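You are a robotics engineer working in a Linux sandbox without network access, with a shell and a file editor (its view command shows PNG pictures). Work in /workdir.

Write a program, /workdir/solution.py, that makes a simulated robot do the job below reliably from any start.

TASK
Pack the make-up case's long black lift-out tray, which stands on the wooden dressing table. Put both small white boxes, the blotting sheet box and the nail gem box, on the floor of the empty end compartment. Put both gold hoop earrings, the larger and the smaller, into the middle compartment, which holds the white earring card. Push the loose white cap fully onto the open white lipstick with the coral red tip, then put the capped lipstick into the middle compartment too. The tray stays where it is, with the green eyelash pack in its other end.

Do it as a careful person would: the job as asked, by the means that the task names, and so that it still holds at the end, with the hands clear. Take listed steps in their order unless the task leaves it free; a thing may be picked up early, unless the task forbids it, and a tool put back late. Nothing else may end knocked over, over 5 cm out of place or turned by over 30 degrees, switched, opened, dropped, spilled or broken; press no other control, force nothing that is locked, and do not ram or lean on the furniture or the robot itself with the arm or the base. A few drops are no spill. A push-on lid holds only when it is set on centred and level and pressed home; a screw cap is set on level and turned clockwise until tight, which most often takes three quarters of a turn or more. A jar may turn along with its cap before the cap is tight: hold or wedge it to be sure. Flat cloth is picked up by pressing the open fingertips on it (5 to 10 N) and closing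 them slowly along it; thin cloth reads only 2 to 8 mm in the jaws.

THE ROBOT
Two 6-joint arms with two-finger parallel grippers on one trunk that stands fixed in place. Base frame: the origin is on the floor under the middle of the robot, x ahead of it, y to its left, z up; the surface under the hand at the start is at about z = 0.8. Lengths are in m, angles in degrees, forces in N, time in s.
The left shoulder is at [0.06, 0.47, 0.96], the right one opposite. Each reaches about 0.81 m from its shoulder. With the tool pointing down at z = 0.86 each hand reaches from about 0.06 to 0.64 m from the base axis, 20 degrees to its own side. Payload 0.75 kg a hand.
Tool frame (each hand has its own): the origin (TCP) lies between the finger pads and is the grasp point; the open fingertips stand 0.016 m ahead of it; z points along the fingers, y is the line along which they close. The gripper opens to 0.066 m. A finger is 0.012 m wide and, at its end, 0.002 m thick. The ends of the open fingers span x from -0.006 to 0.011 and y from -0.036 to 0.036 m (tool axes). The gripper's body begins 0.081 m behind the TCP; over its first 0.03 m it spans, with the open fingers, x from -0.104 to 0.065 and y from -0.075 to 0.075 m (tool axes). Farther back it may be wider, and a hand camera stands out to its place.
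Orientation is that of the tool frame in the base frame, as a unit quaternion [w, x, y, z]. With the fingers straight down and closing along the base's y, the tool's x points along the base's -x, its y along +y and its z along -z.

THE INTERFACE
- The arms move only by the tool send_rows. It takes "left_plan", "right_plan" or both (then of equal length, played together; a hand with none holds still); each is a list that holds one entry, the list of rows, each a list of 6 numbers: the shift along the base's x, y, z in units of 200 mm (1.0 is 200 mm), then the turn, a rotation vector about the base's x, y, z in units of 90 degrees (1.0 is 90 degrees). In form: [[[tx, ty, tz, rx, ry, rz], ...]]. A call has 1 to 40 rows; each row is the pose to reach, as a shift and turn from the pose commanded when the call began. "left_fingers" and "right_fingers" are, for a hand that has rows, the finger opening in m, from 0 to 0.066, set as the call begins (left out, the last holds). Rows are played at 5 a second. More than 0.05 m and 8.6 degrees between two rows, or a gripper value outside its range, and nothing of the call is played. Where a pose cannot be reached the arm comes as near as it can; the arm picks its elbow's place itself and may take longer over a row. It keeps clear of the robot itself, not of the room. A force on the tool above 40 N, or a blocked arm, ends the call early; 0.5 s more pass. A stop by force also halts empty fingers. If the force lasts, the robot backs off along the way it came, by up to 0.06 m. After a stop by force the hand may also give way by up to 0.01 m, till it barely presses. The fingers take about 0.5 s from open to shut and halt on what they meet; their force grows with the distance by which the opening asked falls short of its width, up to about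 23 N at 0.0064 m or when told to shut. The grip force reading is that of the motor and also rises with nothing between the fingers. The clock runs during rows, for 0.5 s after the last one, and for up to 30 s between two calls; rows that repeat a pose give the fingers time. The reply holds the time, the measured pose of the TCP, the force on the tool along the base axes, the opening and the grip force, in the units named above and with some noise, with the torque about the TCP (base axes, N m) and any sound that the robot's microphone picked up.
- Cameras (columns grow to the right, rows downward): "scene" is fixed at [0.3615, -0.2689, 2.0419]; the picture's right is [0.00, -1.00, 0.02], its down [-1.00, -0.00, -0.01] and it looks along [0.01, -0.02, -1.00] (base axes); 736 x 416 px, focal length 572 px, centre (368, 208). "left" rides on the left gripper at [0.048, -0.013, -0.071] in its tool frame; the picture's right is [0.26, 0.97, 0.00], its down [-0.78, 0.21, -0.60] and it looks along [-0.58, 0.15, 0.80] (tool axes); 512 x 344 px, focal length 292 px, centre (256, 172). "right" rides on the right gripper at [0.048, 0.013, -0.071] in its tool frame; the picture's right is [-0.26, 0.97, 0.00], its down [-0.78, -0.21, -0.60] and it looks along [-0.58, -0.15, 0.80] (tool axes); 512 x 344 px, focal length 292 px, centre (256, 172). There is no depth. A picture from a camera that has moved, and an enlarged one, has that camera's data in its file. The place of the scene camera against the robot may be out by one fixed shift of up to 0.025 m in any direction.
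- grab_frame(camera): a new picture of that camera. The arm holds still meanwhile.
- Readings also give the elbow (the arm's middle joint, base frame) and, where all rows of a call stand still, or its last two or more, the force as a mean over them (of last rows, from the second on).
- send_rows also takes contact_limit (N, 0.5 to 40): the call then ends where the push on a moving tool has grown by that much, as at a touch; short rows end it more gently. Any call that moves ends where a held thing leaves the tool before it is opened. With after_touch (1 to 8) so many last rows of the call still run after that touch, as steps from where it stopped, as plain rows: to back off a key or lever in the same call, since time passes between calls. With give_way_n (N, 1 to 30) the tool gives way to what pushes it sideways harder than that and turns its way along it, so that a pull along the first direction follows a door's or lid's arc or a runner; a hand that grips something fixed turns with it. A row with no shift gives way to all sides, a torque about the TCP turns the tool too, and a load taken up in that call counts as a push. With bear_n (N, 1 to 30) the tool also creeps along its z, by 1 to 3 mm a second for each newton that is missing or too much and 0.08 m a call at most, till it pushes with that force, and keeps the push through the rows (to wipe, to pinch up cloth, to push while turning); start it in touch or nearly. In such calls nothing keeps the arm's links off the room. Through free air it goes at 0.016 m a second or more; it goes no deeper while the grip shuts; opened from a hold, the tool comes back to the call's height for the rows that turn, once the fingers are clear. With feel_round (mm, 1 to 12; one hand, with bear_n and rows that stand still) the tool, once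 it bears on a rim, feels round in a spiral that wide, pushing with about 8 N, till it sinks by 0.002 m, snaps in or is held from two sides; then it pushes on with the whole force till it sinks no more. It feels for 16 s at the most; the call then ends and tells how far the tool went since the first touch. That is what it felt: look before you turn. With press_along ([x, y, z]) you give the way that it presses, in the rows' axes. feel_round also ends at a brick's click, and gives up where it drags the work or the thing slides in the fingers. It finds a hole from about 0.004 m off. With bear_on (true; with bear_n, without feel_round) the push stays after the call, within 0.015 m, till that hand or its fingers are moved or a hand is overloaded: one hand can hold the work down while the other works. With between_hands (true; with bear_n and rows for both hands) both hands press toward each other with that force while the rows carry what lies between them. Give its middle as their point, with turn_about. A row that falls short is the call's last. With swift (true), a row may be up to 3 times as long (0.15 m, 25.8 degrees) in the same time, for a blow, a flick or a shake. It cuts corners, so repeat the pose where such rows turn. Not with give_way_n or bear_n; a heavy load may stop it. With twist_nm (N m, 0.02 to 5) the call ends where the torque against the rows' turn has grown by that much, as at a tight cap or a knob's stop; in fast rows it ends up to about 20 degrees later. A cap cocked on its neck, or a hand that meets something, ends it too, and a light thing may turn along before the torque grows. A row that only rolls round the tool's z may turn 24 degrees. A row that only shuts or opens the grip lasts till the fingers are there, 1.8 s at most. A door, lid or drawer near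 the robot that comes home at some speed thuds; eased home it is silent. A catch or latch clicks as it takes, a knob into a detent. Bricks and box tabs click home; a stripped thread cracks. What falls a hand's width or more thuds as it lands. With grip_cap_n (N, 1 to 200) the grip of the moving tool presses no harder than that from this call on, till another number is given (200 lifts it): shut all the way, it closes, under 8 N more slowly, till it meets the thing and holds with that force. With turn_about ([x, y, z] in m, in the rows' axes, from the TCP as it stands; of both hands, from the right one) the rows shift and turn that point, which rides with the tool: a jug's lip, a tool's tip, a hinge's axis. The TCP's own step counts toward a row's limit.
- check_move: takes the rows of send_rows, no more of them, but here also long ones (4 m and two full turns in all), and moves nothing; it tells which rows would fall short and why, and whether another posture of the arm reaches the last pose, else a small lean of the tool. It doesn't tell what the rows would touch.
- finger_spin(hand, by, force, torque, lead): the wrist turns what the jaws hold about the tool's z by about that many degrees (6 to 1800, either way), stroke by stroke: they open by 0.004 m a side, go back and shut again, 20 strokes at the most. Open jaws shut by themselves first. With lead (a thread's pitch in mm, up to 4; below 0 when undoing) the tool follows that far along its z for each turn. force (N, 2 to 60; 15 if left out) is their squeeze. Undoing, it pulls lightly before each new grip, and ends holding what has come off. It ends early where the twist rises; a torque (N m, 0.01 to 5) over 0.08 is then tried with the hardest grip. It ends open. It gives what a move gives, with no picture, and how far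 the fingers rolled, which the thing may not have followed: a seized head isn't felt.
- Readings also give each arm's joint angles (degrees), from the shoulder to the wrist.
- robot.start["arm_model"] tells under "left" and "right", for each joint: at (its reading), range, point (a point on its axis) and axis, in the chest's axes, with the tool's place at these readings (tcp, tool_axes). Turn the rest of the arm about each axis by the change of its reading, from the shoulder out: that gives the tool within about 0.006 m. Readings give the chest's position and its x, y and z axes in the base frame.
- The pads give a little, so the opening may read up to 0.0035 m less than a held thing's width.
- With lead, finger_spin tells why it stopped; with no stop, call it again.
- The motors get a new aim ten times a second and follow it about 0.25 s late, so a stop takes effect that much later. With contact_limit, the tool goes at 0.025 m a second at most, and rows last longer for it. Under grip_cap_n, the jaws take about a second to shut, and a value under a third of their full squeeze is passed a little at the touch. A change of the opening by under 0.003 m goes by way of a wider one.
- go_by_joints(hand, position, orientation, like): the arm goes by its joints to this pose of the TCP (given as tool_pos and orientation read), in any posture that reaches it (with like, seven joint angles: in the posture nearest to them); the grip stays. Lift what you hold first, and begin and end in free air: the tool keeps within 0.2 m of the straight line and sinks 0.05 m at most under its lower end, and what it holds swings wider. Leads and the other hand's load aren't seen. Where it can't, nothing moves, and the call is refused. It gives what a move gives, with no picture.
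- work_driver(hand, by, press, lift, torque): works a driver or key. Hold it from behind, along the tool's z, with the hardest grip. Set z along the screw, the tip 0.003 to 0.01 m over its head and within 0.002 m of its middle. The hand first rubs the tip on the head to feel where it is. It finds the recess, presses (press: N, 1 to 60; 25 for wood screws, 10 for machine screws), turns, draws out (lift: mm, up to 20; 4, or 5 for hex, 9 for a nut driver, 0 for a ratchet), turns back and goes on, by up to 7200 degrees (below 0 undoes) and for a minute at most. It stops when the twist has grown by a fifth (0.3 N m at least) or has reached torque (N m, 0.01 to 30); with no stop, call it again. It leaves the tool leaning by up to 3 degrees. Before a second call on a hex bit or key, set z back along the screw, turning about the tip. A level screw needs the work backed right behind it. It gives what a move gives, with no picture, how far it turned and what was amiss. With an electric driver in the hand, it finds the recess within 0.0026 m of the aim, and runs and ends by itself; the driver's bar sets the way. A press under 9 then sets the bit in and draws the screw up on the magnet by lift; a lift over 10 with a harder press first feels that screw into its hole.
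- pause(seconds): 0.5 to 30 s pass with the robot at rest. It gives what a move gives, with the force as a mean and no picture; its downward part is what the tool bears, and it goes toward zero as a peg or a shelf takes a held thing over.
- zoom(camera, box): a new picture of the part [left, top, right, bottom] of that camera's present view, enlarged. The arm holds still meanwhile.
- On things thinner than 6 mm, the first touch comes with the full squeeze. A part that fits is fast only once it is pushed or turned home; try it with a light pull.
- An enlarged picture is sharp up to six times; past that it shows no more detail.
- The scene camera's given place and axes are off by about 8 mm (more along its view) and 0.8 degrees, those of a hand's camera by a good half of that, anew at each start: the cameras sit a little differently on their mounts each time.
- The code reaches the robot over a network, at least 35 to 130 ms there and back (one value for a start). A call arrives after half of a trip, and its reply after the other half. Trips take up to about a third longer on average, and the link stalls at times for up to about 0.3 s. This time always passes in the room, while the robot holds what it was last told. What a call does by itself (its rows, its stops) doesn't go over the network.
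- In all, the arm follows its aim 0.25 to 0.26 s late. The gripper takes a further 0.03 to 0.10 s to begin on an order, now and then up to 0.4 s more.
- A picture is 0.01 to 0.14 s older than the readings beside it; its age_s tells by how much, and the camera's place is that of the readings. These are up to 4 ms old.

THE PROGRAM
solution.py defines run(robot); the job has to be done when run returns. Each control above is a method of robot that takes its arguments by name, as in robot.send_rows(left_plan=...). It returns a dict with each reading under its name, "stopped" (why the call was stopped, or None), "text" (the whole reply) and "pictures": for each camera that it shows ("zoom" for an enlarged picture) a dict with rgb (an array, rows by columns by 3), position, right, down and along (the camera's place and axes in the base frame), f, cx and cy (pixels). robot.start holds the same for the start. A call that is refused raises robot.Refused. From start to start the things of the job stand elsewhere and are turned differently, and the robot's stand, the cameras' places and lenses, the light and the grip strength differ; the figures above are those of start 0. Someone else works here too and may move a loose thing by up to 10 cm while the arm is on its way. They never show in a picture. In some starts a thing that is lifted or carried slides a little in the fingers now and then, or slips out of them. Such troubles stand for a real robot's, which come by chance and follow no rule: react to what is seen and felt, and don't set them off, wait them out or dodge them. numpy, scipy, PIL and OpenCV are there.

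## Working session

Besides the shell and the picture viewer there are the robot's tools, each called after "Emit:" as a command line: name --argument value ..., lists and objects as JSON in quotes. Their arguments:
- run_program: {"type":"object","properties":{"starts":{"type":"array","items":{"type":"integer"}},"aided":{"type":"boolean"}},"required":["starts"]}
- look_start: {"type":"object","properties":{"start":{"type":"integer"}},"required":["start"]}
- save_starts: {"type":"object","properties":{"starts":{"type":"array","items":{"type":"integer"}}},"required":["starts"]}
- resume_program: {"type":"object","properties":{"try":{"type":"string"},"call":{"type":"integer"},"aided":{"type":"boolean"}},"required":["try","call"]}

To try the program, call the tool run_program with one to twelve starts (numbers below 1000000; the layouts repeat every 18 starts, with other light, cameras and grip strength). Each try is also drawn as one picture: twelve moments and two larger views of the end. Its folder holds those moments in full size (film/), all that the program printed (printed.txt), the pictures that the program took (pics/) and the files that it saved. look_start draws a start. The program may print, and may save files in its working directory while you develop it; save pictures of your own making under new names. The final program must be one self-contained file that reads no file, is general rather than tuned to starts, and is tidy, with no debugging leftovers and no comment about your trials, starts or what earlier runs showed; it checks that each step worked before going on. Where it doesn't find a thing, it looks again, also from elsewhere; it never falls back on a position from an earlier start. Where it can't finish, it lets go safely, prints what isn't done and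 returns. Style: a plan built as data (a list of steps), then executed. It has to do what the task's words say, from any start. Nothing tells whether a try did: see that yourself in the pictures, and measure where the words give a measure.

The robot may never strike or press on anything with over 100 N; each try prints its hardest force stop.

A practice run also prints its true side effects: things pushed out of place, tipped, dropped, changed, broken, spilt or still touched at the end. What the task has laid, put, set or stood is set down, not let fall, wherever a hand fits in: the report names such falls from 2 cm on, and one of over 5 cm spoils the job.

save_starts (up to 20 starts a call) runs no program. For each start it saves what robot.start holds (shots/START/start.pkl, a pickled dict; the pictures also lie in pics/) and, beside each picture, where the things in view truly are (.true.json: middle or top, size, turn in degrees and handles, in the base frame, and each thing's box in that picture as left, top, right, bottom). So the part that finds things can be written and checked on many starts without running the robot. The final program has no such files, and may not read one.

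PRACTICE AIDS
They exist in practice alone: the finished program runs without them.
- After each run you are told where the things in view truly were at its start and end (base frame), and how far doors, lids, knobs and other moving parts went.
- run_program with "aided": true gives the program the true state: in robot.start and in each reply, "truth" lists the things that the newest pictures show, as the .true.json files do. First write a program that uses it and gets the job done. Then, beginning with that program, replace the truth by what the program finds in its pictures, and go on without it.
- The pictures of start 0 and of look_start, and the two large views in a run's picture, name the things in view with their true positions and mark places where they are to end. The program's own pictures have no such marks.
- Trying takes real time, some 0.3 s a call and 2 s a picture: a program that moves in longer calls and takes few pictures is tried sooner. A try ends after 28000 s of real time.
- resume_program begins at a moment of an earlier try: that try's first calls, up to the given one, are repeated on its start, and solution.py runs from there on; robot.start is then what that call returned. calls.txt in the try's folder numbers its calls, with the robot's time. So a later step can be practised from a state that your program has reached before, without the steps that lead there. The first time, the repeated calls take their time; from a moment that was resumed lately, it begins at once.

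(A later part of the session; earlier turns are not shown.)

View /tmp/s.png

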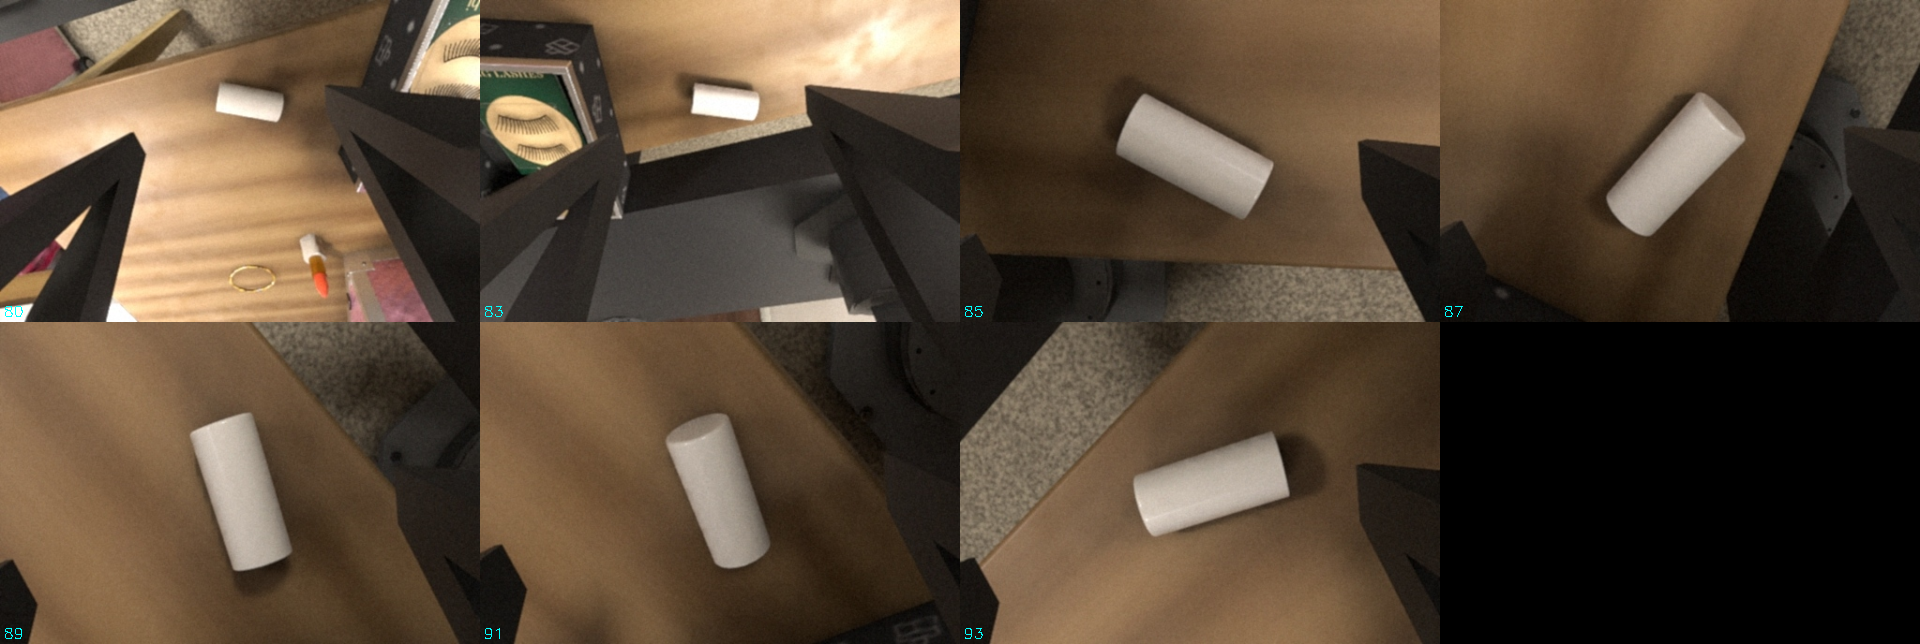

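```bash
cd /workdir/dev; ls; wc -l p*.py hook*.py; cat build.sh; cat p1_kin.py
```

```text
base0.py
build.sh
cal0.py
cal1.py
ed.py
fake.py
fric0.py
fric1.py
fric2.py
gather.py
hook.py
hook0.py
hook2.py
mkset.py
off.py
p1_kin.py
p2_arm.py
p3_see.py
p4_world.py
p5_job.py
sh.py
sim.py
t_cal2.py
t_cal3.py
t_cal4.py
t_cal5.py
t_cp.py
t_cp2.py
t_dim.py
t_f3.py
t_fing.py
t_fing2.py
t_held.py
t_k.py
t_look.py
t_plan0.py
t_plan1.py
t_reg.py
t_scene.py
t_see0.py
t_show.py
t_sl.py
t_sl2.py
t_st.py
t_w1.py
truth.py
v.py
x_cap.py
x_drop.py
  280 p1_kin.py
  282 p2_arm.py
  328 p3_see.py
  367 p4_world.py
  448 p5_job.py
   55 hook.py
   15 hook0.py
   68 hook2.py
 1843 total
#!/bin/bash
# build.sh [extra parts...]
cd /workdir/dev; cat p1_kin.py p2_arm.py p3_see.py p4_world.py $(ls p5_job.py 2>/dev/null) "$@" > ../solution.py; python -m py_compile ../solution.py && wc -l ../solution.py
"""Pack the make-up tray: two boxes, two hoop earrings and the capped lipstick.

The arms' readings are off by some millimetres and degrees, so each arm first calibrates
itself on its own fingertips and on the tray's rim. Things are found by fitting their known
shapes to the pictures, and each step is checked by eye before the next one begins.

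Lengths are in m and angles in radians, unless a name or a comment says otherwise. A pose is
a 4 x 4 matrix. The pose of a hand has the tool's axes and lies between the fingertips.
"""
import functools
import itertools
from collections import Counter
from contextlib import suppress
from dataclasses import dataclass, field, replace

import cv2
import numpy as np
from scipy import ndimage
from scipy.optimize import differential_evolution
from scipy.spatial.transform import Rotation

DEG = np.pi / 180

# ----------------------------------------------------------------------------- measures

TABLE = 0.8
TRAY_OUTER = np.array([0.356, 0.143])
TRAY_INNER = np.array([0.347, 0.134])
TRAY_HEIGHT = 0.052
FLOOR_LEVEL = 0.003
FLOOR = TABLE + FLOOR_LEVEL
TRIM_HEIGHT = 0.005
COMPARTMENT = np.array([0.108, 0.134])
COMPARTMENT_PITCH = 0.119
END, MIDDLE = -COMPARTMENT_PITCH, 0.0    # along the tray, whose x axis points to the eyelashes
CASE = np.array([0.38, 0.278, 0.455])
CASE_FRAME = 0.022
CARD = np.array([0.056, 0.066, 0.001])
BOX = np.array([0.074, 0.05, 0.022])
HOOP_RADIUS, HOOP_WIRE = 0.0282, 0.0026
CAP_RADIUS, CAP_HEIGHT = 0.0106, 0.0466
BASE_RADIUS, BASE_HEIGHT = 0.0106, 0.0265
SLEEVE_RADIUS, SLEEVE_TOP = 0.0075, 0.0457
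BULLET_RADIUS, BULLET_SHOULDER, BULLET_TOP = 0.0059, 0.0583, 0.067
CAPPED_HEIGHT = BASE_HEIGHT + CAP_HEIGHT

OPEN = 0.066
FULL_SQUEEZE, CARTON_SQUEEZE = 200, 17   # N
TIP = np.array([0.0025, 0.0, 0.016])     # the middle of the fingertips, in the tool frame
FINGER_WIDTH, FINGER_END = 0.012, 0.0015
FINGER_FLARE, FINGER_TAPER = 0.36, 0.42  # growth of half width and thickness with the length


class Trouble(Exception):
    """A step did not go as planned."""


# ----------------------------------------------------------------------------- poses

def turn(axis, angle):
    """Poses turned about the axis 0, 1 or 2."""
    angle = np.asarray(angle, float)
    pose = np.tile(np.eye(4), angle.shape + (1, 1))
    i, j = (axis + 1) % 3, (axis + 2) % 3
    pose[..., i, i] = pose[..., j, j] = np.cos(angle)
    pose[..., j, i], pose[..., i, j] = np.sin(angle), -np.sin(angle)
    return pose


def shift(x=0.0, y=0.0, z=0.0):
    """Poses that are only shifted."""
    offset = np.stack(np.broadcast_arrays(x, y, z), -1)
    pose = np.tile(np.eye(4), offset.shape[:-1] + (1, 1))
    pose[..., :3, 3] = offset
    return pose


def twist(motion):
    """Poses for shifts followed by rotation vectors."""
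    motion = np.array(motion, float)
    pose = shift(*np.moveaxis(motion[..., :3], -1, 0))
    pose[..., :3, :3] = Rotation.from_rotvec(motion[..., 3:]).as_matrix()
    return pose


def inverse(pose):
    return np.linalg.inv(pose)


def transform(pose, points):
    return points @ np.swapaxes(pose[..., :3, :3], -1, -2) + pose[..., None, :3, 3]


def place_of(pose):
    return pose[..., :3, 3]


def yaw_of(pose):
    return np.arctan2(pose[1, 0], pose[0, 0])


def difference(a, b):
    """The shifts and rotation vectors that lead from pose a to poses b, in the base's axes."""
    spin = Rotation.from_matrix(b[..., :3, :3] @ a[:3, :3].T).as_rotvec()
    return np.concatenate([place_of(b) - place_of(a), spin], -1)


def untwist(pose):
    return difference(np.eye(4), pose)


def lean_of(pose):
    """The angle between the z axis and the vertical line."""
    return np.arccos(np.minimum(np.abs(pose[..., 2, 2]), 1))


def products(*batches):
    """All products of one pose from each batch."""
    poses = np.eye(4)[None]
    for batch in batches:
        poses = (poses[:, None] @ np.reshape(batch, (1, -1, 4, 4))).reshape(-1, 4, 4)
    return poses


def grid(*values):
    """All combinations of the values, as one flat array for each."""
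    return [v.ravel() for v in np.meshgrid(*values, indexing="ij")]


def norm(vectors):
    return np.linalg.norm(vectors, axis=-1)


DOWN = turn(1, np.pi)
YAWS = turn(2, np.arange(24) * 15 * DEG)


# ----------------------------------------------------------------------------- arm geometry

class Chain:
    """Waist, shoulder, elbow, forearm roll, wrist pitch and wrist roll of one arm."""

    LOW = np.array([-120, -65, 20, -75, 15, -165]) * DEG
    HIGH = np.array([120, 76, 150, 75, 120, 165]) * DEG

    def __init__(self, model, chest):
        points = np.array(model["point"])
        self.shoulder = points[1] + chest
        self.upper = norm(points[3] - points[1])
        self.fore = norm(points[5] - points[3])
        self.to_tip = shift(*TIP) @ shift(z=norm(np.array(model["tcp"]) - points[5]))

    def frames(self, q):
        """The poses of shoulder, elbow, wrist and hand."""
        shoulder = shift(*self.shoulder) @ turn(2, q[..., 0]) @ turn(1, q[..., 1])
        elbow = shoulder @ shift(z=self.upper) @ turn(1, q[..., 2]) @ turn(2, q[..., 3])
        wrist = elbow @ shift(z=self.fore) @ turn(1, q[..., 4])
        return shoulder, elbow, wrist, wrist @ turn(2, q[..., 5]) @ self.to_tip

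    def pose(self, q):
        return self.frames(q)[-1]

    def joints(self, pose):
        """The joint angles for poses of the hand; a pose too far away gives a straight arm."""
        x, y, z = np.moveaxis(place_of(pose @ inverse(self.to_tip)) - self.shoulder, -1, 0)
        out = np.hypot(x, y)
        cosine = (out**2 + z**2 - self.upper**2 - self.fore**2) / (2 * self.upper * self.fore)
        elbow = np.arccos(np.clip(cosine, -1, 1))
        shoulder = np.arctan2(out, z) - np.arctan2(self.fore * np.sin(elbow),
                                                   self.upper + self.fore * np.cos(elbow))
        waist = np.arctan2(y, x)
        rest = turn(1, -shoulder - elbow) @ turn(2, -waist) @ pose
        return np.stack([waist, shoulder, elbow,
                         np.arctan2(rest[..., 1, 2], rest[..., 0, 2]),
                         np.arccos(np.clip(rest[..., 2, 2], -1, 1)),
                         np.arctan2(rest[..., 2, 1], -rest[..., 2, 0])], -1)

    def allows(self, q):
        return np.all((q > self.LOW) & (q < self.HIGH), axis=-1)

    def load(self, q):
        """The torque of the arm's own weight on each joint, as a share of its usual largest."""
        shoulder, elbow, wrist, hand = self.frames(q)
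        hand_mass = transform(hand, np.array([[-0.02, 0, -0.13]]))[0]
        fore_mass = (place_of(elbow) + place_of(wrist)) / 2

        def torque(frame, axis, mass):
            return -np.cross(frame[:3, axis], mass - place_of(frame))[2]

        return np.array([0.0,
                         (torque(shoulder, 1, hand_mass) + torque(shoulder, 1, fore_mass)) / 0.9,
                         (torque(elbow @ turn(2, -q[3]), 1, (hand_mass + fore_mass) / 2)) / 0.25,
                         torque(elbow, 2, hand_mass) / 0.05,
                         torque(wrist, 1, hand_mass) / 0.05,
                         torque(wrist, 2, hand_mass) / 0.02])


def finger_outline(opening, side, lengths):
    """The four edges of a finger, at these lengths from its end, in the hand's frame."""
    d = np.asarray(lengths)[:, None]
    half_width = np.minimum(FINGER_WIDTH / 2 + FINGER_FLARE * d, 0.032)
    thickness = np.minimum(FINGER_END + FINGER_TAPER * d, 0.026)
    x = half_width * [1, 1, -1, -1]
    y = side * (opening / 2 + thickness * [1, 0, 0, 1] + 0.09 * d * [0, 1, 1, 0])
    return np.stack(np.broadcast_arrays(x, y, -d), -1).reshape(-1, 3)


def hand_spheres(opening):
    """Centres and radii that cover the fingers, their rail, the cameras and the wrist."""
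    lengths = np.r_[np.arange(0, 0.066, 0.005), 0.075, 0.09]
    parts = [(finger_outline(opening, side, lengths), 0.0) for side in (1, -1)]
    parts += [
        (np.stack(grid([-0.018, 0.013], np.linspace(-0.063, 0.063, 7), [-0.105]), -1), 0.017),
        (np.stack(grid([0.05], [-0.013, 0.013], [-0.1]), -1), 0.016),
        (np.stack(grid([-0.097, -0.06], [-0.01, 0.01], [-0.13]), -1), 0.028),
        (np.stack(grid([-0.005], [0.0], [-0.15, -0.18, -0.215]), -1), 0.042),
    ]
    return (np.concatenate([centres for centres, _ in parts]),
            np.concatenate([np.full(len(centres), radius) for centres, radius in parts]))


TIGHT_BERTH, WIDE_BERTH = (0.0, 0.008), (0.006, 0.02)


@dataclass
class Block:
    """An obstacle: a cuboid round a pose, with the least and the wanted distance from it."""
    pose: np.ndarray
    size: np.ndarray
    berth: tuple = WIDE_BERTH

    def distance(self, points):
        outside = np.abs((points - place_of(self.pose)) @ self.pose[:3, :3]) - self.size / 2
        return norm(np.maximum(outside, 0)) + np.minimum(outside.max(-1), 0)

    def cuts(self, eye, points):
        """Whether the block lies between the eye and each point."""
        eye, points = ((p - place_of(self.pose)) @ self.pose[:3, :3] for p in (eye, points))
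        shares = [(side * self.size / 2 - eye) / (points - eye + 1e-12) for side in (1, -1)]
        enter, leave = np.minimum(*shares).max(-1), np.maximum(*shares).min(-1)
        return (enter < leave) & (enter < 0.99) & (leave > 0)


def room(chain, q, opening, blocks, cargo=None):
    """For each posture its room: 0 at the least distance from a block, 1 at the wanted one."""
    def share(gap, berth):
        return (gap - berth[0]) / (berth[1] - berth[0])

    _, elbow, wrist, hand = chain.frames(q)
    centres, radii = hand_spheres(opening)
    if cargo is not None:
        centres, radii = np.r_[centres, cargo], np.r_[radii, np.zeros(len(cargo))]
    shares = np.linspace(0, 0.85, 6)[:, None]
    forearm = place_of(elbow)[:, None] * (1 - shares) + place_of(wrist)[:, None] * shares
    points = np.concatenate([transform(hand, centres), forearm], 1)
    radii = np.r_[radii, np.full(len(shares), 0.035)]
    least = share(np.where(radii > 0, points[..., 2] - radii - TABLE, np.inf).min(1), WIDE_BERTH)
    for block in blocks:
        near = block.distance(place_of(hand)) < (0.55 if block.size[2] > 0.1 else 0.17)
        if near.any():
            gap = (block.distance(points[near]) - radii).min(1)
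            least[near] = np.minimum(least[near], share(gap, block.berth))
    return least


def strain(chain, poses, opening, blocks, lift=0.0, cargo=None):
    """How awkward it is to come down by `lift` to each pose; infinite where it can't be done."""
    q, above = chain.joints(poses), chain.joints(shift(z=lift) @ poses)
    cost = np.full(len(poses), np.inf)
    usable = chain.allows(q) & chain.allows(above) & (np.abs(q - above).max(-1) < 1.0)
    if usable.any():
        q, above = q[usable], above[usable]
        free = room(chain, q, opening, blocks, cargo)
        cost[usable] = (np.where(free < 0, np.inf, 4 * np.maximum(1 - free, 0) ** 2)
                        + (lean_of(poses[usable]) / (25 * DEG)) ** 2
                        + (np.maximum(38 * DEG - above[:, 2], 0) / (14 * DEG)) ** 2
                        + (np.maximum(35 * DEG - q[:, 4], 0) / (15 * DEG)) ** 2
                        + (q[:, 3] / (70 * DEG)) ** 2
                        + 0.3 * (q[:, 5] / (150 * DEG)) ** 2)
    return cost
```

```bash
cd /workdir/dev; cat p2_arm.py
```

```text
# ----------------------------------------------------------------------------- estimation

class Filter:
    """A Kalman filter whose state has named parts: arms, the scene camera and things.

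    A measurement is a pose that was fitted with the prediction and its doubt as the prior.
    `predict` gives that prediction from the parts with the given names.
    """

    def __init__(self):
        self.parts, self.state, self.covariance = {}, np.zeros(0), np.zeros((0, 0))

    def __getitem__(self, name):
        return self.state[self.parts[name]]

    def restart(self, name, deviations, values=0.0):
        if name not in self.parts:
            self.parts[name] = len(self.state) + np.arange(len(deviations))
            self.state = np.pad(self.state, (0, len(deviations)))
            self.covariance = np.pad(self.covariance, (0, len(deviations)))
        part = self.parts[name]
        self.state[part], self.covariance[part], self.covariance[:, part] = values, 0, 0
        self.loosen(name, deviations)

    def loosen(self, name, deviations):
        self.covariance[self.parts[name], self.parts[name]] += np.square(deviations)

    def slope(self, predict, names):
        """How the predicted pose moves, in its own axes, with each number of the state."""
        back, slope = inverse(predict()), np.zeros((6, len(self.state)))
        for index in np.concatenate([self.parts[name] for name in names]):
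            self.state[index] += 1e-5
            slope[:, index] = untwist(back @ predict()) / 1e-5
            self.state[index] -= 1e-5
        return slope

    def doubt(self, predict, names, noise):
        slope = self.slope(predict, names)
        return slope @ self.covariance @ slope.T + noise

    def update(self, predict, names, noise, pose, covariance):
        before = self.state
        for _ in range(3):
            slope = self.slope(predict, names)
            gain = self.covariance @ slope.T @ inverse(slope @ self.covariance @ slope.T + noise)
            surprise = untwist(inverse(predict()) @ pose) + slope @ (self.state - before)
            self.state = before + gain @ surprise
        keep = np.eye(len(before)) - gain @ slope
        self.covariance = keep @ self.covariance @ keep.T + gain @ (noise + covariance) @ gain.T


# ----------------------------------------------------------------------------- moving

class Arm:
    """One arm. Poses are true ones; postures are the joint angles as they are read.

    Its errors are an offset and a sag for each joint, a height, and its camera's shift and turn.
    Friction lets each joint trail its aim by up to its play; its slack is the share of that
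    by which it trails now. The aims allow for it, and the play is learnt as joints turn back.
    """

    ERRORS = np.r_[np.full(6, 1.8 * DEG), np.full(6, 0.5 * DEG), 0.002,
                   np.full(3, 0.005), np.full(3, 0.5 * DEG)]
    PLAY = np.array([0.18, 0.1, 0.42, 0.25, 0.25, 0.18]) * DEG
    PLAY_BY_LOAD = np.array([0, 1.1, 0, 0, 0, 0]) * DEG
    SAG_BY_LOAD = np.array([0, 1.4, 0, 0, 0, 0]) * DEG
    STILL = np.array([0.02, 0.04, 0.04, 0.06, 0.06, 0.15]) * DEG
    STIFFNESS = np.array([43, 265, 280, 10, 37, 10])    # N m / rad
    ROW_UNITS = np.array([0.2, 0.2, 0.2, 90 * DEG, 90 * DEG, 90 * DEG])
    ROW_SHIFT, ROW_TURN = 0.047, 8.2 * DEG
    STAGE = 0.012
    LEANING = 14    # N; a force reading beyond the joints' friction

    def __init__(self, robot, side, estimate):
        self.robot, self.side, self.estimate = robot, side, estimate
        estimate.restart(side, self.ERRORS)
        self.chain = Chain(robot.start["arm_model"][side], np.array(robot.start["chest position"]))
        self.friction, self.slack, self.sounds = np.ones(6), np.zeros(6), ""
        self.read(robot.start)
        self.first_picture = robot.start["pictures"][side]
        self.given_mount = inverse(self.chain.pose(self.q)) @ camera_pose(self.first_picture)
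        self.calibrated = False
        self.held, self.hold = None, None

    def read(self, reply):
        tool = shift(*reply[self.side + "_tool_pos"])
        tool[:3, :3] = Rotation.from_quat(np.roll(reply[self.side + "_orientation"], -1)).as_matrix()
        self.q = self.chain.joints(tool @ shift(*TIP))
        self.opening = reply[self.side + "_opening"]
        self.sounds += reply.get("heard") or ""
        self.reply = reply

    def pose(self, q=None):
        q = self.q if q is None else q
        errors = self.estimate[self.side]
        bent = q + errors[:6] + errors[6:12] * self.chain.load(q)
        return shift(z=errors[12]) @ self.chain.pose(bent)

    def posture(self, pose):
        errors = self.estimate[self.side]
        q = self.chain.joints(shift(z=-errors[12]) @ pose) - errors[:6]
        return q - errors[6:12] * self.chain.load(q)

    def mount(self):
        """The camera's pose in the hand."""
        return self.given_mount @ twist(self.estimate[self.side][13:])

    def send(self, rows, **options):
        options[self.side + "_plan"] = [(np.array(rows) / self.ROW_UNITS).tolist()]
        try:
            self.read(self.robot.send_rows(**options))
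        except self.robot.Refused as refusal:
            raise Trouble(f"a move was refused ({refusal})") from refusal

    def set_fingers(self, opening, squeeze=FULL_SQUEEZE):
        before = self.q
        self.send(np.zeros((1, 6)), grip_cap_n=squeeze, **{self.side + "_fingers": float(opening)})
        self.slack = np.clip(self.slack - (self.q - before) / self.play(before), -1, 1)

    def play(self, q):
        return self.friction * (self.PLAY + self.PLAY_BY_LOAD * np.abs(self.chain.load(q)))

    def aim(self, q, slack):
        return q + slack * self.play(q) - self.SAG_BY_LOAD * self.chain.load(q)

    def stations(self, postures):
        """The postures without their slightest changes, each with the slack that it leaves."""
        stations = [(self.q, self.slack)]
        for posture in postures:
            q, slack = stations[-1]
            moving = np.abs(posture - q) > self.STILL
            stations.append((np.where(moving, posture, q),
                             np.where(moving, np.sign(posture - q), slack)))
        return stations

    def paced(self, motions, pace):
        """Rows along the motions that begin and end gently."""
        motions = np.r_[np.zeros((1, 6)), motions]
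        steps = np.diff(motions, axis=0)
        lengths = np.maximum(norm(steps[:, :3]) / self.ROW_SHIFT, norm(steps[:, 3:]) / self.ROW_TURN)
        way = np.r_[0, np.cumsum(lengths + 1e-9)]
        shares = np.r_[0.5, np.ones(max(0, int(np.ceil(way[-1] / pace - 1.25)))), 0.5, 0.25]
        marks = np.cumsum(shares) / shares.sum() * way[-1]
        return np.stack([np.interp(marks, way, column) for column in motions.T], -1)

    def learn_play(self, before, q, slack):
        pushed, short = q != before, (q - self.q) / self.play(q)
        if np.abs(q - before).max() < 5 * DEG:
            turned_back = pushed & (self.slack * slack < 0)
            self.friction = np.clip(self.friction * (1 + 0.15 * turned_back * short * slack), 0.7, 1.7)
            stuck = pushed & ((self.q - before) * slack < 0.3 * np.abs(q - before))
            slack = np.where(pushed, np.where(stuck, 0.85, 1) * slack, np.clip(slack + short, -1, 1))
        self.slack = slack

    def follow(self, postures, pace=1.0, **options):
        """Move through the postures. Gives the reason if the robot stopped on the way."""
        while len(postures):
            before, stations = self.q, self.stations(postures)
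            tools = self.chain.pose(np.array([self.aim(*s) for s in stations])) @ shift(*-TIP)
            motions = difference(tools[0], tools[1:])
            count = max(1, np.logical_and.accumulate(norm(motions[:, 3:]) < 150 * DEG).sum())
            while len(rows := self.paced(motions[:count], pace)) > 40:
                count, pace = (count * 3 // 4, pace) if count > 1 else (1, pace * 1.3)
            self.send(rows, **options)
            if self.reply["stopped"]:
                self.slack = np.zeros(6)
                return self.reply["stopped"]
            self.learn_play(before, *stations[count])
            postures = postures[count:]
        return None

    def line(self, start, end, spacing=0.02):
        """Postures that lead the fingertips straight from one posture to another."""
        ends = place_of(self.chain.pose(np.array([start, end])))
        count = 1 + int(max(norm(ends[1] - ends[0]) / spacing, np.abs(end - start).max() / 0.15))
        poses = self.chain.pose(np.linspace(start, end, count + 1)[1:])
        poses[:, :3, 3] = np.linspace(*ends, count + 1)[1:]
        return self.chain.joints(poses)

    def slide(self, pose, pace=0.5, **options):
        """Go straight to a pose nearby. Gives the reason if the robot stopped on the way."""
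        postures = self.line(self.q, self.posture(pose), 0.005)
        if np.abs(np.diff(np.r_[[self.q], postures], axis=0)).max() > 0.5:
            raise Trouble("the wrist would have to swing round")
        return self.follow(postures, pace, **options)

    def lower(self, pose):
        """Go down in short stages till there or held up. Gives the height that is left."""
        left = self.pose()[2, 3] - pose[2, 3]
        for height in np.linspace(left, 0, 2 + int(abs(left) / self.STAGE))[1:]:
            stopped = self.slide(shift(z=height) @ pose, 0.3)
            left = self.pose()[2, 3] - pose[2, 3]
            if stopped or left - height > self.STAGE / 2:
                break
        force = self.reply[self.side + "_contact_force"][2]
        if force > self.LEANING:
            self.push(np.array([0.5, 1, 1]) * (2 - force))
        return left

    def push(self, forces):
        """Add these downward forces in N to the hand's push, one after the other."""
        nudged = self.chain.pose(self.q + 1e-4 * np.eye(6))
        rises = (nudged - self.chain.pose(self.q))[:, 2, 3] / 1e-4
        aims = self.q - np.outer(np.r_[0, forces], rises / self.STIFFNESS)
        tools = self.chain.pose(aims) @ shift(*-TIP)
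        self.send(difference(tools[0], tools[1:]))

    def press(self, force):
        """Push straight down with about this force in N, and ease off again."""
        self.push(np.interp(np.arange(1, 15), [0, 5, 10, 14], [0, force, force, 0]))

    def settle(self, pose, within=0.001, height_within=0.002, rounds=5):
        """Correct the hand's miss of a pose till it is small, with as few joints as will do."""
        for _ in range(rounds):
            miss = difference(self.pose(), pose)
            if abs(miss[2]) > height_within or norm(miss[:2]) > 0.003 or norm(miss[3:]) > 1.2 * DEG:
                reason = self.slide(pose)
            elif norm(miss[:2]) > within:
                wrist = np.eye(6)[3:5]
                slopes = place_of(self.chain.pose(self.q + 1e-4 * wrist) - self.chain.pose(self.q))
                turns = np.linalg.lstsq(slopes[:, :2].T / 1e-4, miss[:2], rcond=0.2)[0]
                reason = self.follow([self.q + 0.9 * turns @ wrist])
            else:
                return
            if reason:
                raise Trouble(reason)

    def retreats(self, q):
        """Postures with the hand drawn up, back and aside from a posture."""
        pose, waist = self.chain.pose(q), shift(*self.chain.shoulder)
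        reach = place_of(pose)[:2] - self.chain.shoulder[:2]
        back = -np.outer([0, 0.07, 0.15, 0.25], reach / norm(reach))
        rise = max(0.0, TABLE + 0.14 - pose[2, 3])
        swings = waist @ turn(2, np.array([0, -14, 14]) * DEG) @ inverse(waist)
        postures = self.chain.joints(products(swings, shift(*back.T, rise), pose))
        return [q] + list(postures[self.chain.allows(postures)])

    def route(self, goal, blocks, cargo):
        """The shortest of many ways to a posture that keeps clear of the blocks."""
        @functools.cache
        def leg(start, end):
            postures = self.line(np.array(start), np.array(end))
            smooth = np.abs(np.diff(np.r_[[start], postures], axis=0)).max() < 0.4
            free = room(self.chain, postures, self.opening, blocks, cargo).min()
            return postures, free if smooth else -np.inf

        wanted = min(1, room(self.chain, np.array([self.q, goal]), self.opening, blocks, cargo).min())
        ways = [np.array([self.q, first, last, goal])
                for first in self.retreats(self.q) for last in self.retreats(goal)]
        best, most = None, min(0, wanted - 0.15)
        for way in sorted(ways, key=lambda way: norm(np.diff(way, axis=0)).sum()):
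            legs = [leg(tuple(a), tuple(b)) for a, b in zip(way, way[1:]) if (a != b).any()]
            free = min(free for _, free in legs)
            if free > most:
                best, most = np.concatenate([postures for postures, _ in legs]), free
            if most > wanted - 0.05:
                break
        if best is None:
            raise Trouble("there is no free way for the arm")
        return best

    def travel(self, pose, blocks):
        cargo = transform(self.hold, self.held.shape.vertices) if self.held else None
        if reason := self.follow(self.route(self.posture(pose), blocks, cargo)):
            raise Trouble(reason)


def camera_pose(data):
    """The pose that is given with a picture."""
    pose = shift(*data["position"])
    axes = np.stack([data["right"], data["down"], data["along"]], 1)
    pose[:3, :3] = Rotation.from_matrix(axes).as_matrix()
    return pose


def shot(robot, camera, box=None):
    """The data of a new picture, or of the enlarged part of one."""
    if box is None:
        return robot.grab_frame(camera=camera)["pictures"][camera]
    return robot.zoom(camera=camera, box=[int(round(edge)) for edge in box])["pictures"]["zoom"]
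```

```bash
cd /workdir/dev; cat p3_see.py
```

```text
# ----------------------------------------------------------------------------- shapes

def rectangle(size, z, count=1):
    """Points round a rectangle, `count` on each side."""
    corners = np.array([[1, 1], [-1, 1], [-1, -1], [1, -1], [1, 1]]) * np.array(size[:2]) / 2
    points = np.concatenate([np.linspace(a, b, count, endpoint=False)
                             for a, b in zip(corners, corners[1:])])
    return np.c_[points, np.full(len(points), z)]


def circle(radius, z, count=32):
    angles = np.arange(count) * 2 * np.pi / count
    return np.c_[radius * np.cos(angles), radius * np.sin(angles), np.full(count, z)]


def lathe(*profile):
    """The vertices of a round body from its radii and heights."""
    return np.concatenate([circle(radius, z) for radius, z in profile])


def across_rectangle(size, z, gap, count):
    """Pairs of points just inside and just outside a rectangle."""
    middles = rectangle(size, z, 2 * count)[1::2]
    outward = np.where(np.isclose(np.abs(middles), np.r_[size[:2], np.inf] / 2), np.sign(middles), 0)
    return np.stack([middles - gap * outward, middles + gap * outward], 1)


# A colour holds weights for the logarithms of red, green and blue. Their sum is at least one
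# higher on the thing than beside it, whatever the light and the camera's cast.
DARK = np.array([0, -0.5, -2.0])
BLACK = np.array([-2.0, -0.5, 0])
BRIGHT = np.array([0, 0, 6.0])
PALE = np.array([-4.0, 0, 6.0])
GOLD = np.array([2.0, 2.0, -4.0])
CORAL = np.array([4.0, -4.0, 0])
PINK = np.array([4.0, -8.0, 4.0])
UNSURE, ANY_CHANGE = np.zeros(3), 4.0    # where the colour is unsure, any change of it counts


@dataclass(eq=False)
class Shape:
    """How a thing looks. Its origin is the middle of its foot.

    In each row of the probes the first point has the colour and the others lack it. The solids
    are convex, and the later ones hide the earlier ones; those with a colour are looked for. The
    step and the yaws are those of a search. The slop is how far the outline may be from the
    solids', and the glare is the share of it that can't be made out.
    """
    colour: np.ndarray
    probes: np.ndarray
    solids: list
    step: float
    yaws: np.ndarray = field(default_factory=lambda: np.zeros(1))
    slop: float = 0.0002
    glare: float = 0.0

    @property
    def vertices(self):
        return np.concatenate([vertices for vertices, _ in self.solids])

    @property
    def size(self):
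        return np.abs(self.vertices).max(0) * [2, 2, 1]

    def held_at(self, pose):
        """How a white thing looks at a pose in a hand, whose shadow leaves only its outline."""
        return replace(self, solids=[(transform(pose, vertices), UNSURE)
                                     for vertices, colour in self.solids if colour is PALE])


def finger_body(opening, side, lengths):
    """A finger's four edges as the hand camera sees them, at these lengths from its end."""
    end = np.array([[-0.0047, 0.0016], [-0.0047, 0], [0.0053, 0], [0.0053, 0.0016]])
    growth = np.array([[-0.34, 0.42], [-0.34, 0.08], [0.2, 0.08], [0.2, 0.42]])
    return np.concatenate([np.c_[(end + d * growth + [0, opening / 2]) * [1, side], np.full(4, 0.0005 - d)]
                           for d in lengths])


def fingers_shape(opening):
    pairs = []
    for side, gap in itertools.product((1, -1), (0.0015, 0.004, 0.008)):
        for length, corner, outward in [(0.001, 1, [0, -side, 1]), (0.001, 2, [0, -side, 1])] + [
                (d, *way) for d in (0.001, 0.008, 0.02) for way in ((1, [-1, 0, 0]), (2, [0, -side, 0]))]:
            ring = finger_body(opening, side, [length])
            pairs += [(ring[corner] + depth * (ring.mean(0) - ring[corner]),
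                       ring[corner] + gap * np.array(outward)) for depth in (0.2, 1)]
    solids = [(finger_body(opening, side, [0, 0.03]), BLACK) for side in (1, -1)]
    return Shape(BLACK, np.array(pairs), solids, 0.003, glare=0.35)


HALF_TURN = np.arange(18) * 10 * DEG
TRAY_SHAPE = Shape(
    DARK, np.concatenate([across_rectangle(TRAY_INNER, TRAY_HEIGHT, gap, 5)
                          for gap in (0.003, 0.007, 0.014)]),
    [(rectangle(TRAY_INNER, TRAY_HEIGHT - TRIM_HEIGHT / 3, 12), DARK)],
    0.01, np.arange(36) * 5 * DEG, slop=0.0015)
CARD_SHAPE = Shape(
    BRIGHT / 3, np.concatenate([across_rectangle(CARD, CARD[2], gap, 4) for gap in (0.002, 0.005)]),
    [(rectangle(CARD, CARD[2], 3), BRIGHT / 3)], 0.003, HALF_TURN)
BOX_SHAPE = Shape(
    BRIGHT / 2, across_rectangle(BOX, BOX[2], 0.004, 4),
    [(np.r_[rectangle(BOX, 0), rectangle(BOX, BOX[2])], PALE), (rectangle(BOX, BOX[2]), BRIGHT)],
    0.004, HALF_TURN)
HOOP_SHAPE = Shape(
    GOLD, np.stack([circle(HOOP_RADIUS + gap, HOOP_WIRE / 2, 24) for gap in (0, -0.0045, 0.0045)], 1),
    [(circle(HOOP_RADIUS + side * HOOP_WIRE / 2, HOOP_WIRE / 2), 1.3 * side * GOLD) for side in (1, -1)],
    0.0018, slop=0.001, glare=0.25)
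CAP_SHAPE = Shape(
    BRIGHT / 2, np.stack([circle(CAP_RADIUS + gap, CAP_HEIGHT, 16) for gap in (-0.003, 0.003)], 1),
    [(lathe((CAP_RADIUS, 0), (CAP_RADIUS, CAP_HEIGHT)), PALE), (circle(CAP_RADIUS, CAP_HEIGHT), BRIGHT)],
    0.002)
BASE = lathe((BASE_RADIUS, 0), (BASE_RADIUS, BASE_HEIGHT))
LIPSTICK_SHAPE = Shape(
    CORAL, np.stack([circle(radius, 0.056, 12) for radius in (0.0025, 0.011)], 1),
    [(BASE, None), (lathe((SLEEVE_RADIUS, BASE_HEIGHT), (SLEEVE_RADIUS, SLEEVE_TOP)), GOLD),
     (lathe((BULLET_RADIUS, SLEEVE_TOP), (BULLET_RADIUS, BULLET_SHOULDER), (0.002, BULLET_TOP)), CORAL)],
    0.002, glare=0.1)
CAPPED_SHAPE = Shape(
    CAP_SHAPE.colour, CAP_SHAPE.probes + [0, 0, BASE_HEIGHT],
    [(BASE, None)] + [(vertices + [0, 0, BASE_HEIGHT], colour) for vertices, colour in CAP_SHAPE.solids],
    0.002, glare=0.15)


# ----------------------------------------------------------------------------- pictures

@dataclass
class Sighting:
    """A fitted pose, with the shares of the outline that were in view and that matched.

    The surprise is the distance from the expected pose, in standard deviations.
    """
    pose: np.ndarray
    covariance: np.ndarray
    in_view: float = 0.0
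    matched: float = 0.0
    surprise: float = 0.0

    @property
    def quality(self):
        return self.matched * min(1.0, self.in_view / 0.5)


class Picture:
    """A picture in which shapes are sought.

    `locate` gives its camera's pose as now known, and the doubt is that of the camera's height.
    """

    random = np.random.default_rng(0)

    def __init__(self, camera, data, locate, doubt=0.015):
        self.camera, self.locate, self.doubt = camera, locate, doubt
        self.rgb = cv2.GaussianBlur(data["rgb"].astype(np.float32), (0, 0), 0.6)
        self.focal, self.centre = data["f"], np.array([data["cx"], data["cy"]]) - 0.5
        self.size = np.array(self.rgb.shape[1::-1])
        self.hidden = np.zeros(self.rgb.shape[:2], np.uint8)
        self.blocks = []

    def pixels(self, points):
        """Where points in the camera's frame appear."""
        return self.centre + self.focal * points[..., :2] / np.maximum(points[..., 2:], 1e-3)

    def seen_from(self, poses):
        return inverse(self.locate()) @ poses

    def hide(self, pose, vertices):
        """Ignore what lies behind a convex body."""
        points = transform(self.seen_from(pose), vertices)
        hull = cv2.convexHull(self.pixels(points[points[:, 2] > 0.005]).round().astype(np.int32))
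        cv2.fillConvexPoly(self.hidden, hull, 1)
        cv2.polylines(self.hidden, [hull], True, 1, int(self.focal / 45))

    def sample(self, image, pixels):
        """The image's values at the pixels; not a number where nothing is seen."""
        image = image.astype(np.float32)
        image[self.hidden > 0] = np.nan
        where = np.clip(pixels, -9, 9999).astype(np.float32).reshape(len(pixels), -1, 2)
        values = cv2.remap(image, where, None, cv2.INTER_LINEAR, borderValue=(np.nan,) * 4)
        return values.reshape(pixels.shape[:-1] + image.shape[2:])

    def tint(self, colour):
        return np.log(self.rgb + 10) @ colour

    def tint_at(self, colour, points):
        pixels = self.pixels(transform(inverse(self.locate()), points))
        return self.sample(self.tint(colour), pixels)

    def shows(self, points, cameras=None):
        """Whether points are in plain view, from this camera's pose or from each of others."""
        cameras = self.locate()[None] if cameras is None else cameras
        shown = self.sample(self.hidden, self.pixels(transform(inverse(cameras), points))) == 0
        for block in self.blocks:
            shown &= ~block.cuts(place_of(cameras)[:, None], points)
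        return shown

    def scores(self, shape, poses):
        """For each pose, the share of the shape's probes that see what they should."""
        tint, probes, scores = self.tint(shape.colour), shape.probes.astype(np.float32), []
        for batch in np.array_split(self.seen_from(poses).astype(np.float32), 1 + len(poses) // 4000):
            pixels = self.pixels(transform(batch, probes.reshape(-1, 3)))
            values = self.sample(tint, pixels).reshape(len(batch), *probes.shape[:2])
            contrast = np.nan_to_num(values[..., 0] - values[..., 1:].max(-1))
            scores.append(np.clip(contrast, -0.3, 1).mean(1))
        return np.concatenate(scores)

    def scan(self, shape, low, high, z=TABLE, count=4):
        """The likeliest upright poses of a shape between two corners, well apart."""
        x, y = grid(*(np.arange(a, b, shape.step) for a, b in zip(low, high)))
        middle = np.c_[x, y, np.full(len(x), z + shape.probes[..., 2].mean())]
        pixels = self.pixels(transform(inverse(self.locate()), middle))
        keep = np.all(np.abs(pixels - self.size / 2) < self.size / 2, -1)
        if not keep.any():
            return []
        places = shift(x[keep], y[keep], z)
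        scores = np.array([self.scores(shape, places @ turn(2, yaw)) for yaw in shape.yaws])
        yaws, scores, poses = shape.yaws[scores.argmax(0)], scores.max(0), []
        while len(poses) < count and scores.max() > 0.15:
            best = scores.argmax()
            poses.append(places[best] @ turn(2, yaws[best]))
            scores[norm(place_of(places) - place_of(places[best])) < 6 * shape.step] = 0
        return poses

    def home_in(self, shape, pose, spread):
        """The pose that suits the probes best; the spread's columns are its likely errors."""
        best = np.zeros((1, spread.shape[1]))
        for scale, kept in ((1.4, 20), (0.6, 10), (0.3, 5), (0.15, 2), (0.07, 1)):
            steps = scale * self.random.standard_normal((1500 // len(best), *best.shape))
            tries = np.concatenate([best, *(best + steps)])
            scores = self.scores(shape, pose @ twist(tries @ spread.T))
            best = tries[np.argsort(0.004 * norm(tries) ** 2 - scores)[:kept]]
        return best[0]

    def outline(self, shape, pose):
        """Points on the shape's outline, with their outward normals in the picture and colours."""
        parts, local = [], self.seen_from(pose)
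        for vertices, colour in shape.solids:
            vertices = vertices[transform(local, vertices)[:, 2] > 0.02]
            if colour is None or len(vertices) < 3:
                continue
            corners = self.pixels(transform(local, vertices)).astype(np.float32)
            order = cv2.convexHull(corners, returnPoints=False)[:, 0]
            corners, loop = corners[order], vertices[np.r_[order, order[0]]]
            normals = (np.roll(corners, -1, 0) - corners)[:, ::-1] * [1, -1]
            lengths = norm(normals) + 1e-9
            normals /= lengths[:, None]
            for index, (points, *rest) in enumerate(parts):
                offsets = self.pixels(transform(local, points))[:, None] - corners
                clear = (offsets * normals).sum(-1).max(-1) > 1.5
                parts[index] = [column[clear] for column in (points, *rest)]
            way = np.r_[0, np.cumsum(lengths)] * norm(transform(local, vertices).mean(0)) / self.focal
            marks = np.arange(shape.step / 4, way[-1], shape.step / 2)
            points = np.stack([np.interp(marks, way, column) for column in loop.T], -1)
            parts.append([points, normals[np.searchsorted(way, marks) - 1],
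                          np.tile(colour, (len(points), 1))])
        return [np.concatenate(column) for column in zip(*parts)] or [np.zeros((0, n)) for n in (3, 2, 3)]

    def edges(self, pixels, normals, colours, reach):
        """The best edge along each normal, whether it could be looked for, and whether it is there."""
        steps = np.arange(-int(2 * reach) - 5, int(2 * reach) + 6) / 2
        profiles = self.sample(self.rgb, pixels[:, None] + steps[:, None] * normals[:, None])
        in_view = ~np.isnan(profiles[:, np.abs(steps) <= 2]).any((1, 2))
        changes = np.nan_to_num(np.log((profiles[:, 2:-8] + 10) / (profiles[:, 8:-2] + 10)))
        drops = np.where(colours.any(-1)[:, None], (changes * colours[:, None]).sum(-1),
                         ANY_CHANGE * norm(changes))
        best = (np.tanh(drops / 3) * (1 - 0.4 * (steps[5:-5] / reach) ** 2)).argmax(1)
        rows, near = np.arange(len(best))[:, None], best[:, None] + np.arange(1, 9)
        steepness = np.nan_to_num(norm(np.diff(profiles, axis=1))[rows, near]) ** 3 + 1e-9
        offsets = ((steps[near] + 0.25) * steepness).sum(1) / steepness.sum(1)
        return pixels + offsets[:, None] * normals, in_view, in_view & (drops[rows[:, 0], best] > 0.6)

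    def fit(self, shape, pose, spread, guess=None):
        """Fit the shape's outline to the picture's edges, with the pose and spread as the prior."""
        size, local = spread.shape[1], self.seen_from(pose)
        x = np.zeros(size) if guess is None else guess
        nudges = np.r_[np.zeros((1, size)), 1e-3 * np.eye(size)]
        step = shape.step * self.focal / norm(place_of(local))
        for reach in np.maximum(step * np.array([1.3, 0.7, 0.3]), [3, 2.5, 2]):
            now = pose @ twist(spread @ x)
            points, normals, colours = self.outline(shape, now)
            if not len(points):
                return Sighting(now, spread @ spread.T)
            pixels = self.pixels(transform(self.seen_from(now), points))
            edges, in_view, found = self.edges(pixels, normals, colours, reach)
            for block in self.blocks:
                in_view &= ~block.cuts(place_of(self.locate()), transform(now, points))
            for _ in range(4):
                moved = self.pixels(transform(local @ twist((x + nudges) @ spread.T), points))
                misses = ((moved - edges) * normals).sum(-1)
                slopes = (misses[1:] - misses[0]) / 1e-3
                weights = (found & in_view) / (1 + (3 * misses[0] / reach) ** 2)
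                stiffness = (slopes * weights) @ slopes.T + np.eye(size)
                x = x - np.linalg.solve(stiffness, (slopes * weights) @ misses[0] + x)
        matched = found & in_view & (np.abs(misses[0]) < max(1.0, 0.6 * reach))
        return Sighting(pose @ twist(spread @ x), spread @ inverse(stiffness) @ spread.T,
                        in_view.mean(), matched.sum() / max(1, in_view.sum()) / (1 - shape.glare),
                        norm(x))

    def track(self, shape, pose, spread):
        """Find a shape that is known to be near a pose."""
        return self.fit(shape, pose, spread, self.home_in(shape, pose, spread))

    def find(self, shape, low, high, z=TABLE):
        """Sightings of an upright shape between two corners, the best first."""
        aside, tilt = 2 * shape.step + self.doubt, 2 * self.doubt
        spread = np.diag([aside, aside, self.doubt, tilt, tilt, 0.2 * (len(shape.yaws) > 1)])
        sightings = [self.fit(shape, pose, spread) for pose in self.scan(shape, low, high, z)]
        return sorted(sightings, key=lambda sighting: -sighting.quality)

    def find_case(self):
        """The middle of the case whose silhouette best covers what is pink, and how well it does."""
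        pixels = np.stack(grid(*(np.arange(2, size, 4) for size in self.size)), -1)
        tint = self.sample(cv2.GaussianBlur(self.tint(PINK), (0, 0), 1.5), pixels)
        pink = np.nan_to_num(np.clip(2 * (tint - np.nanmedian(tint) - 0.6), -1, 1))
        camera = self.locate()
        ends = transform(camera, np.c_[(pixels - self.centre) / self.focal, np.ones(len(pixels))] * 3)

        def middle(x, y, yaw):
            return shift(x, y, TABLE + CASE[2] / 2) @ turn(2, yaw)

        def covered(values):
            return pink[Block(middle(*values), CASE - CASE_FRAME).cuts(place_of(camera), ends)]

        best = differential_evolution(lambda values: -covered(values).sum(),
                                      [(0.55, 0.9), (-0.7, 0.7), (-0.3, 0.3)],
                                      popsize=10, tol=0.002, polish=False, seed=self.random)
        return middle(*best.x), np.mean(covered(best.x))
```

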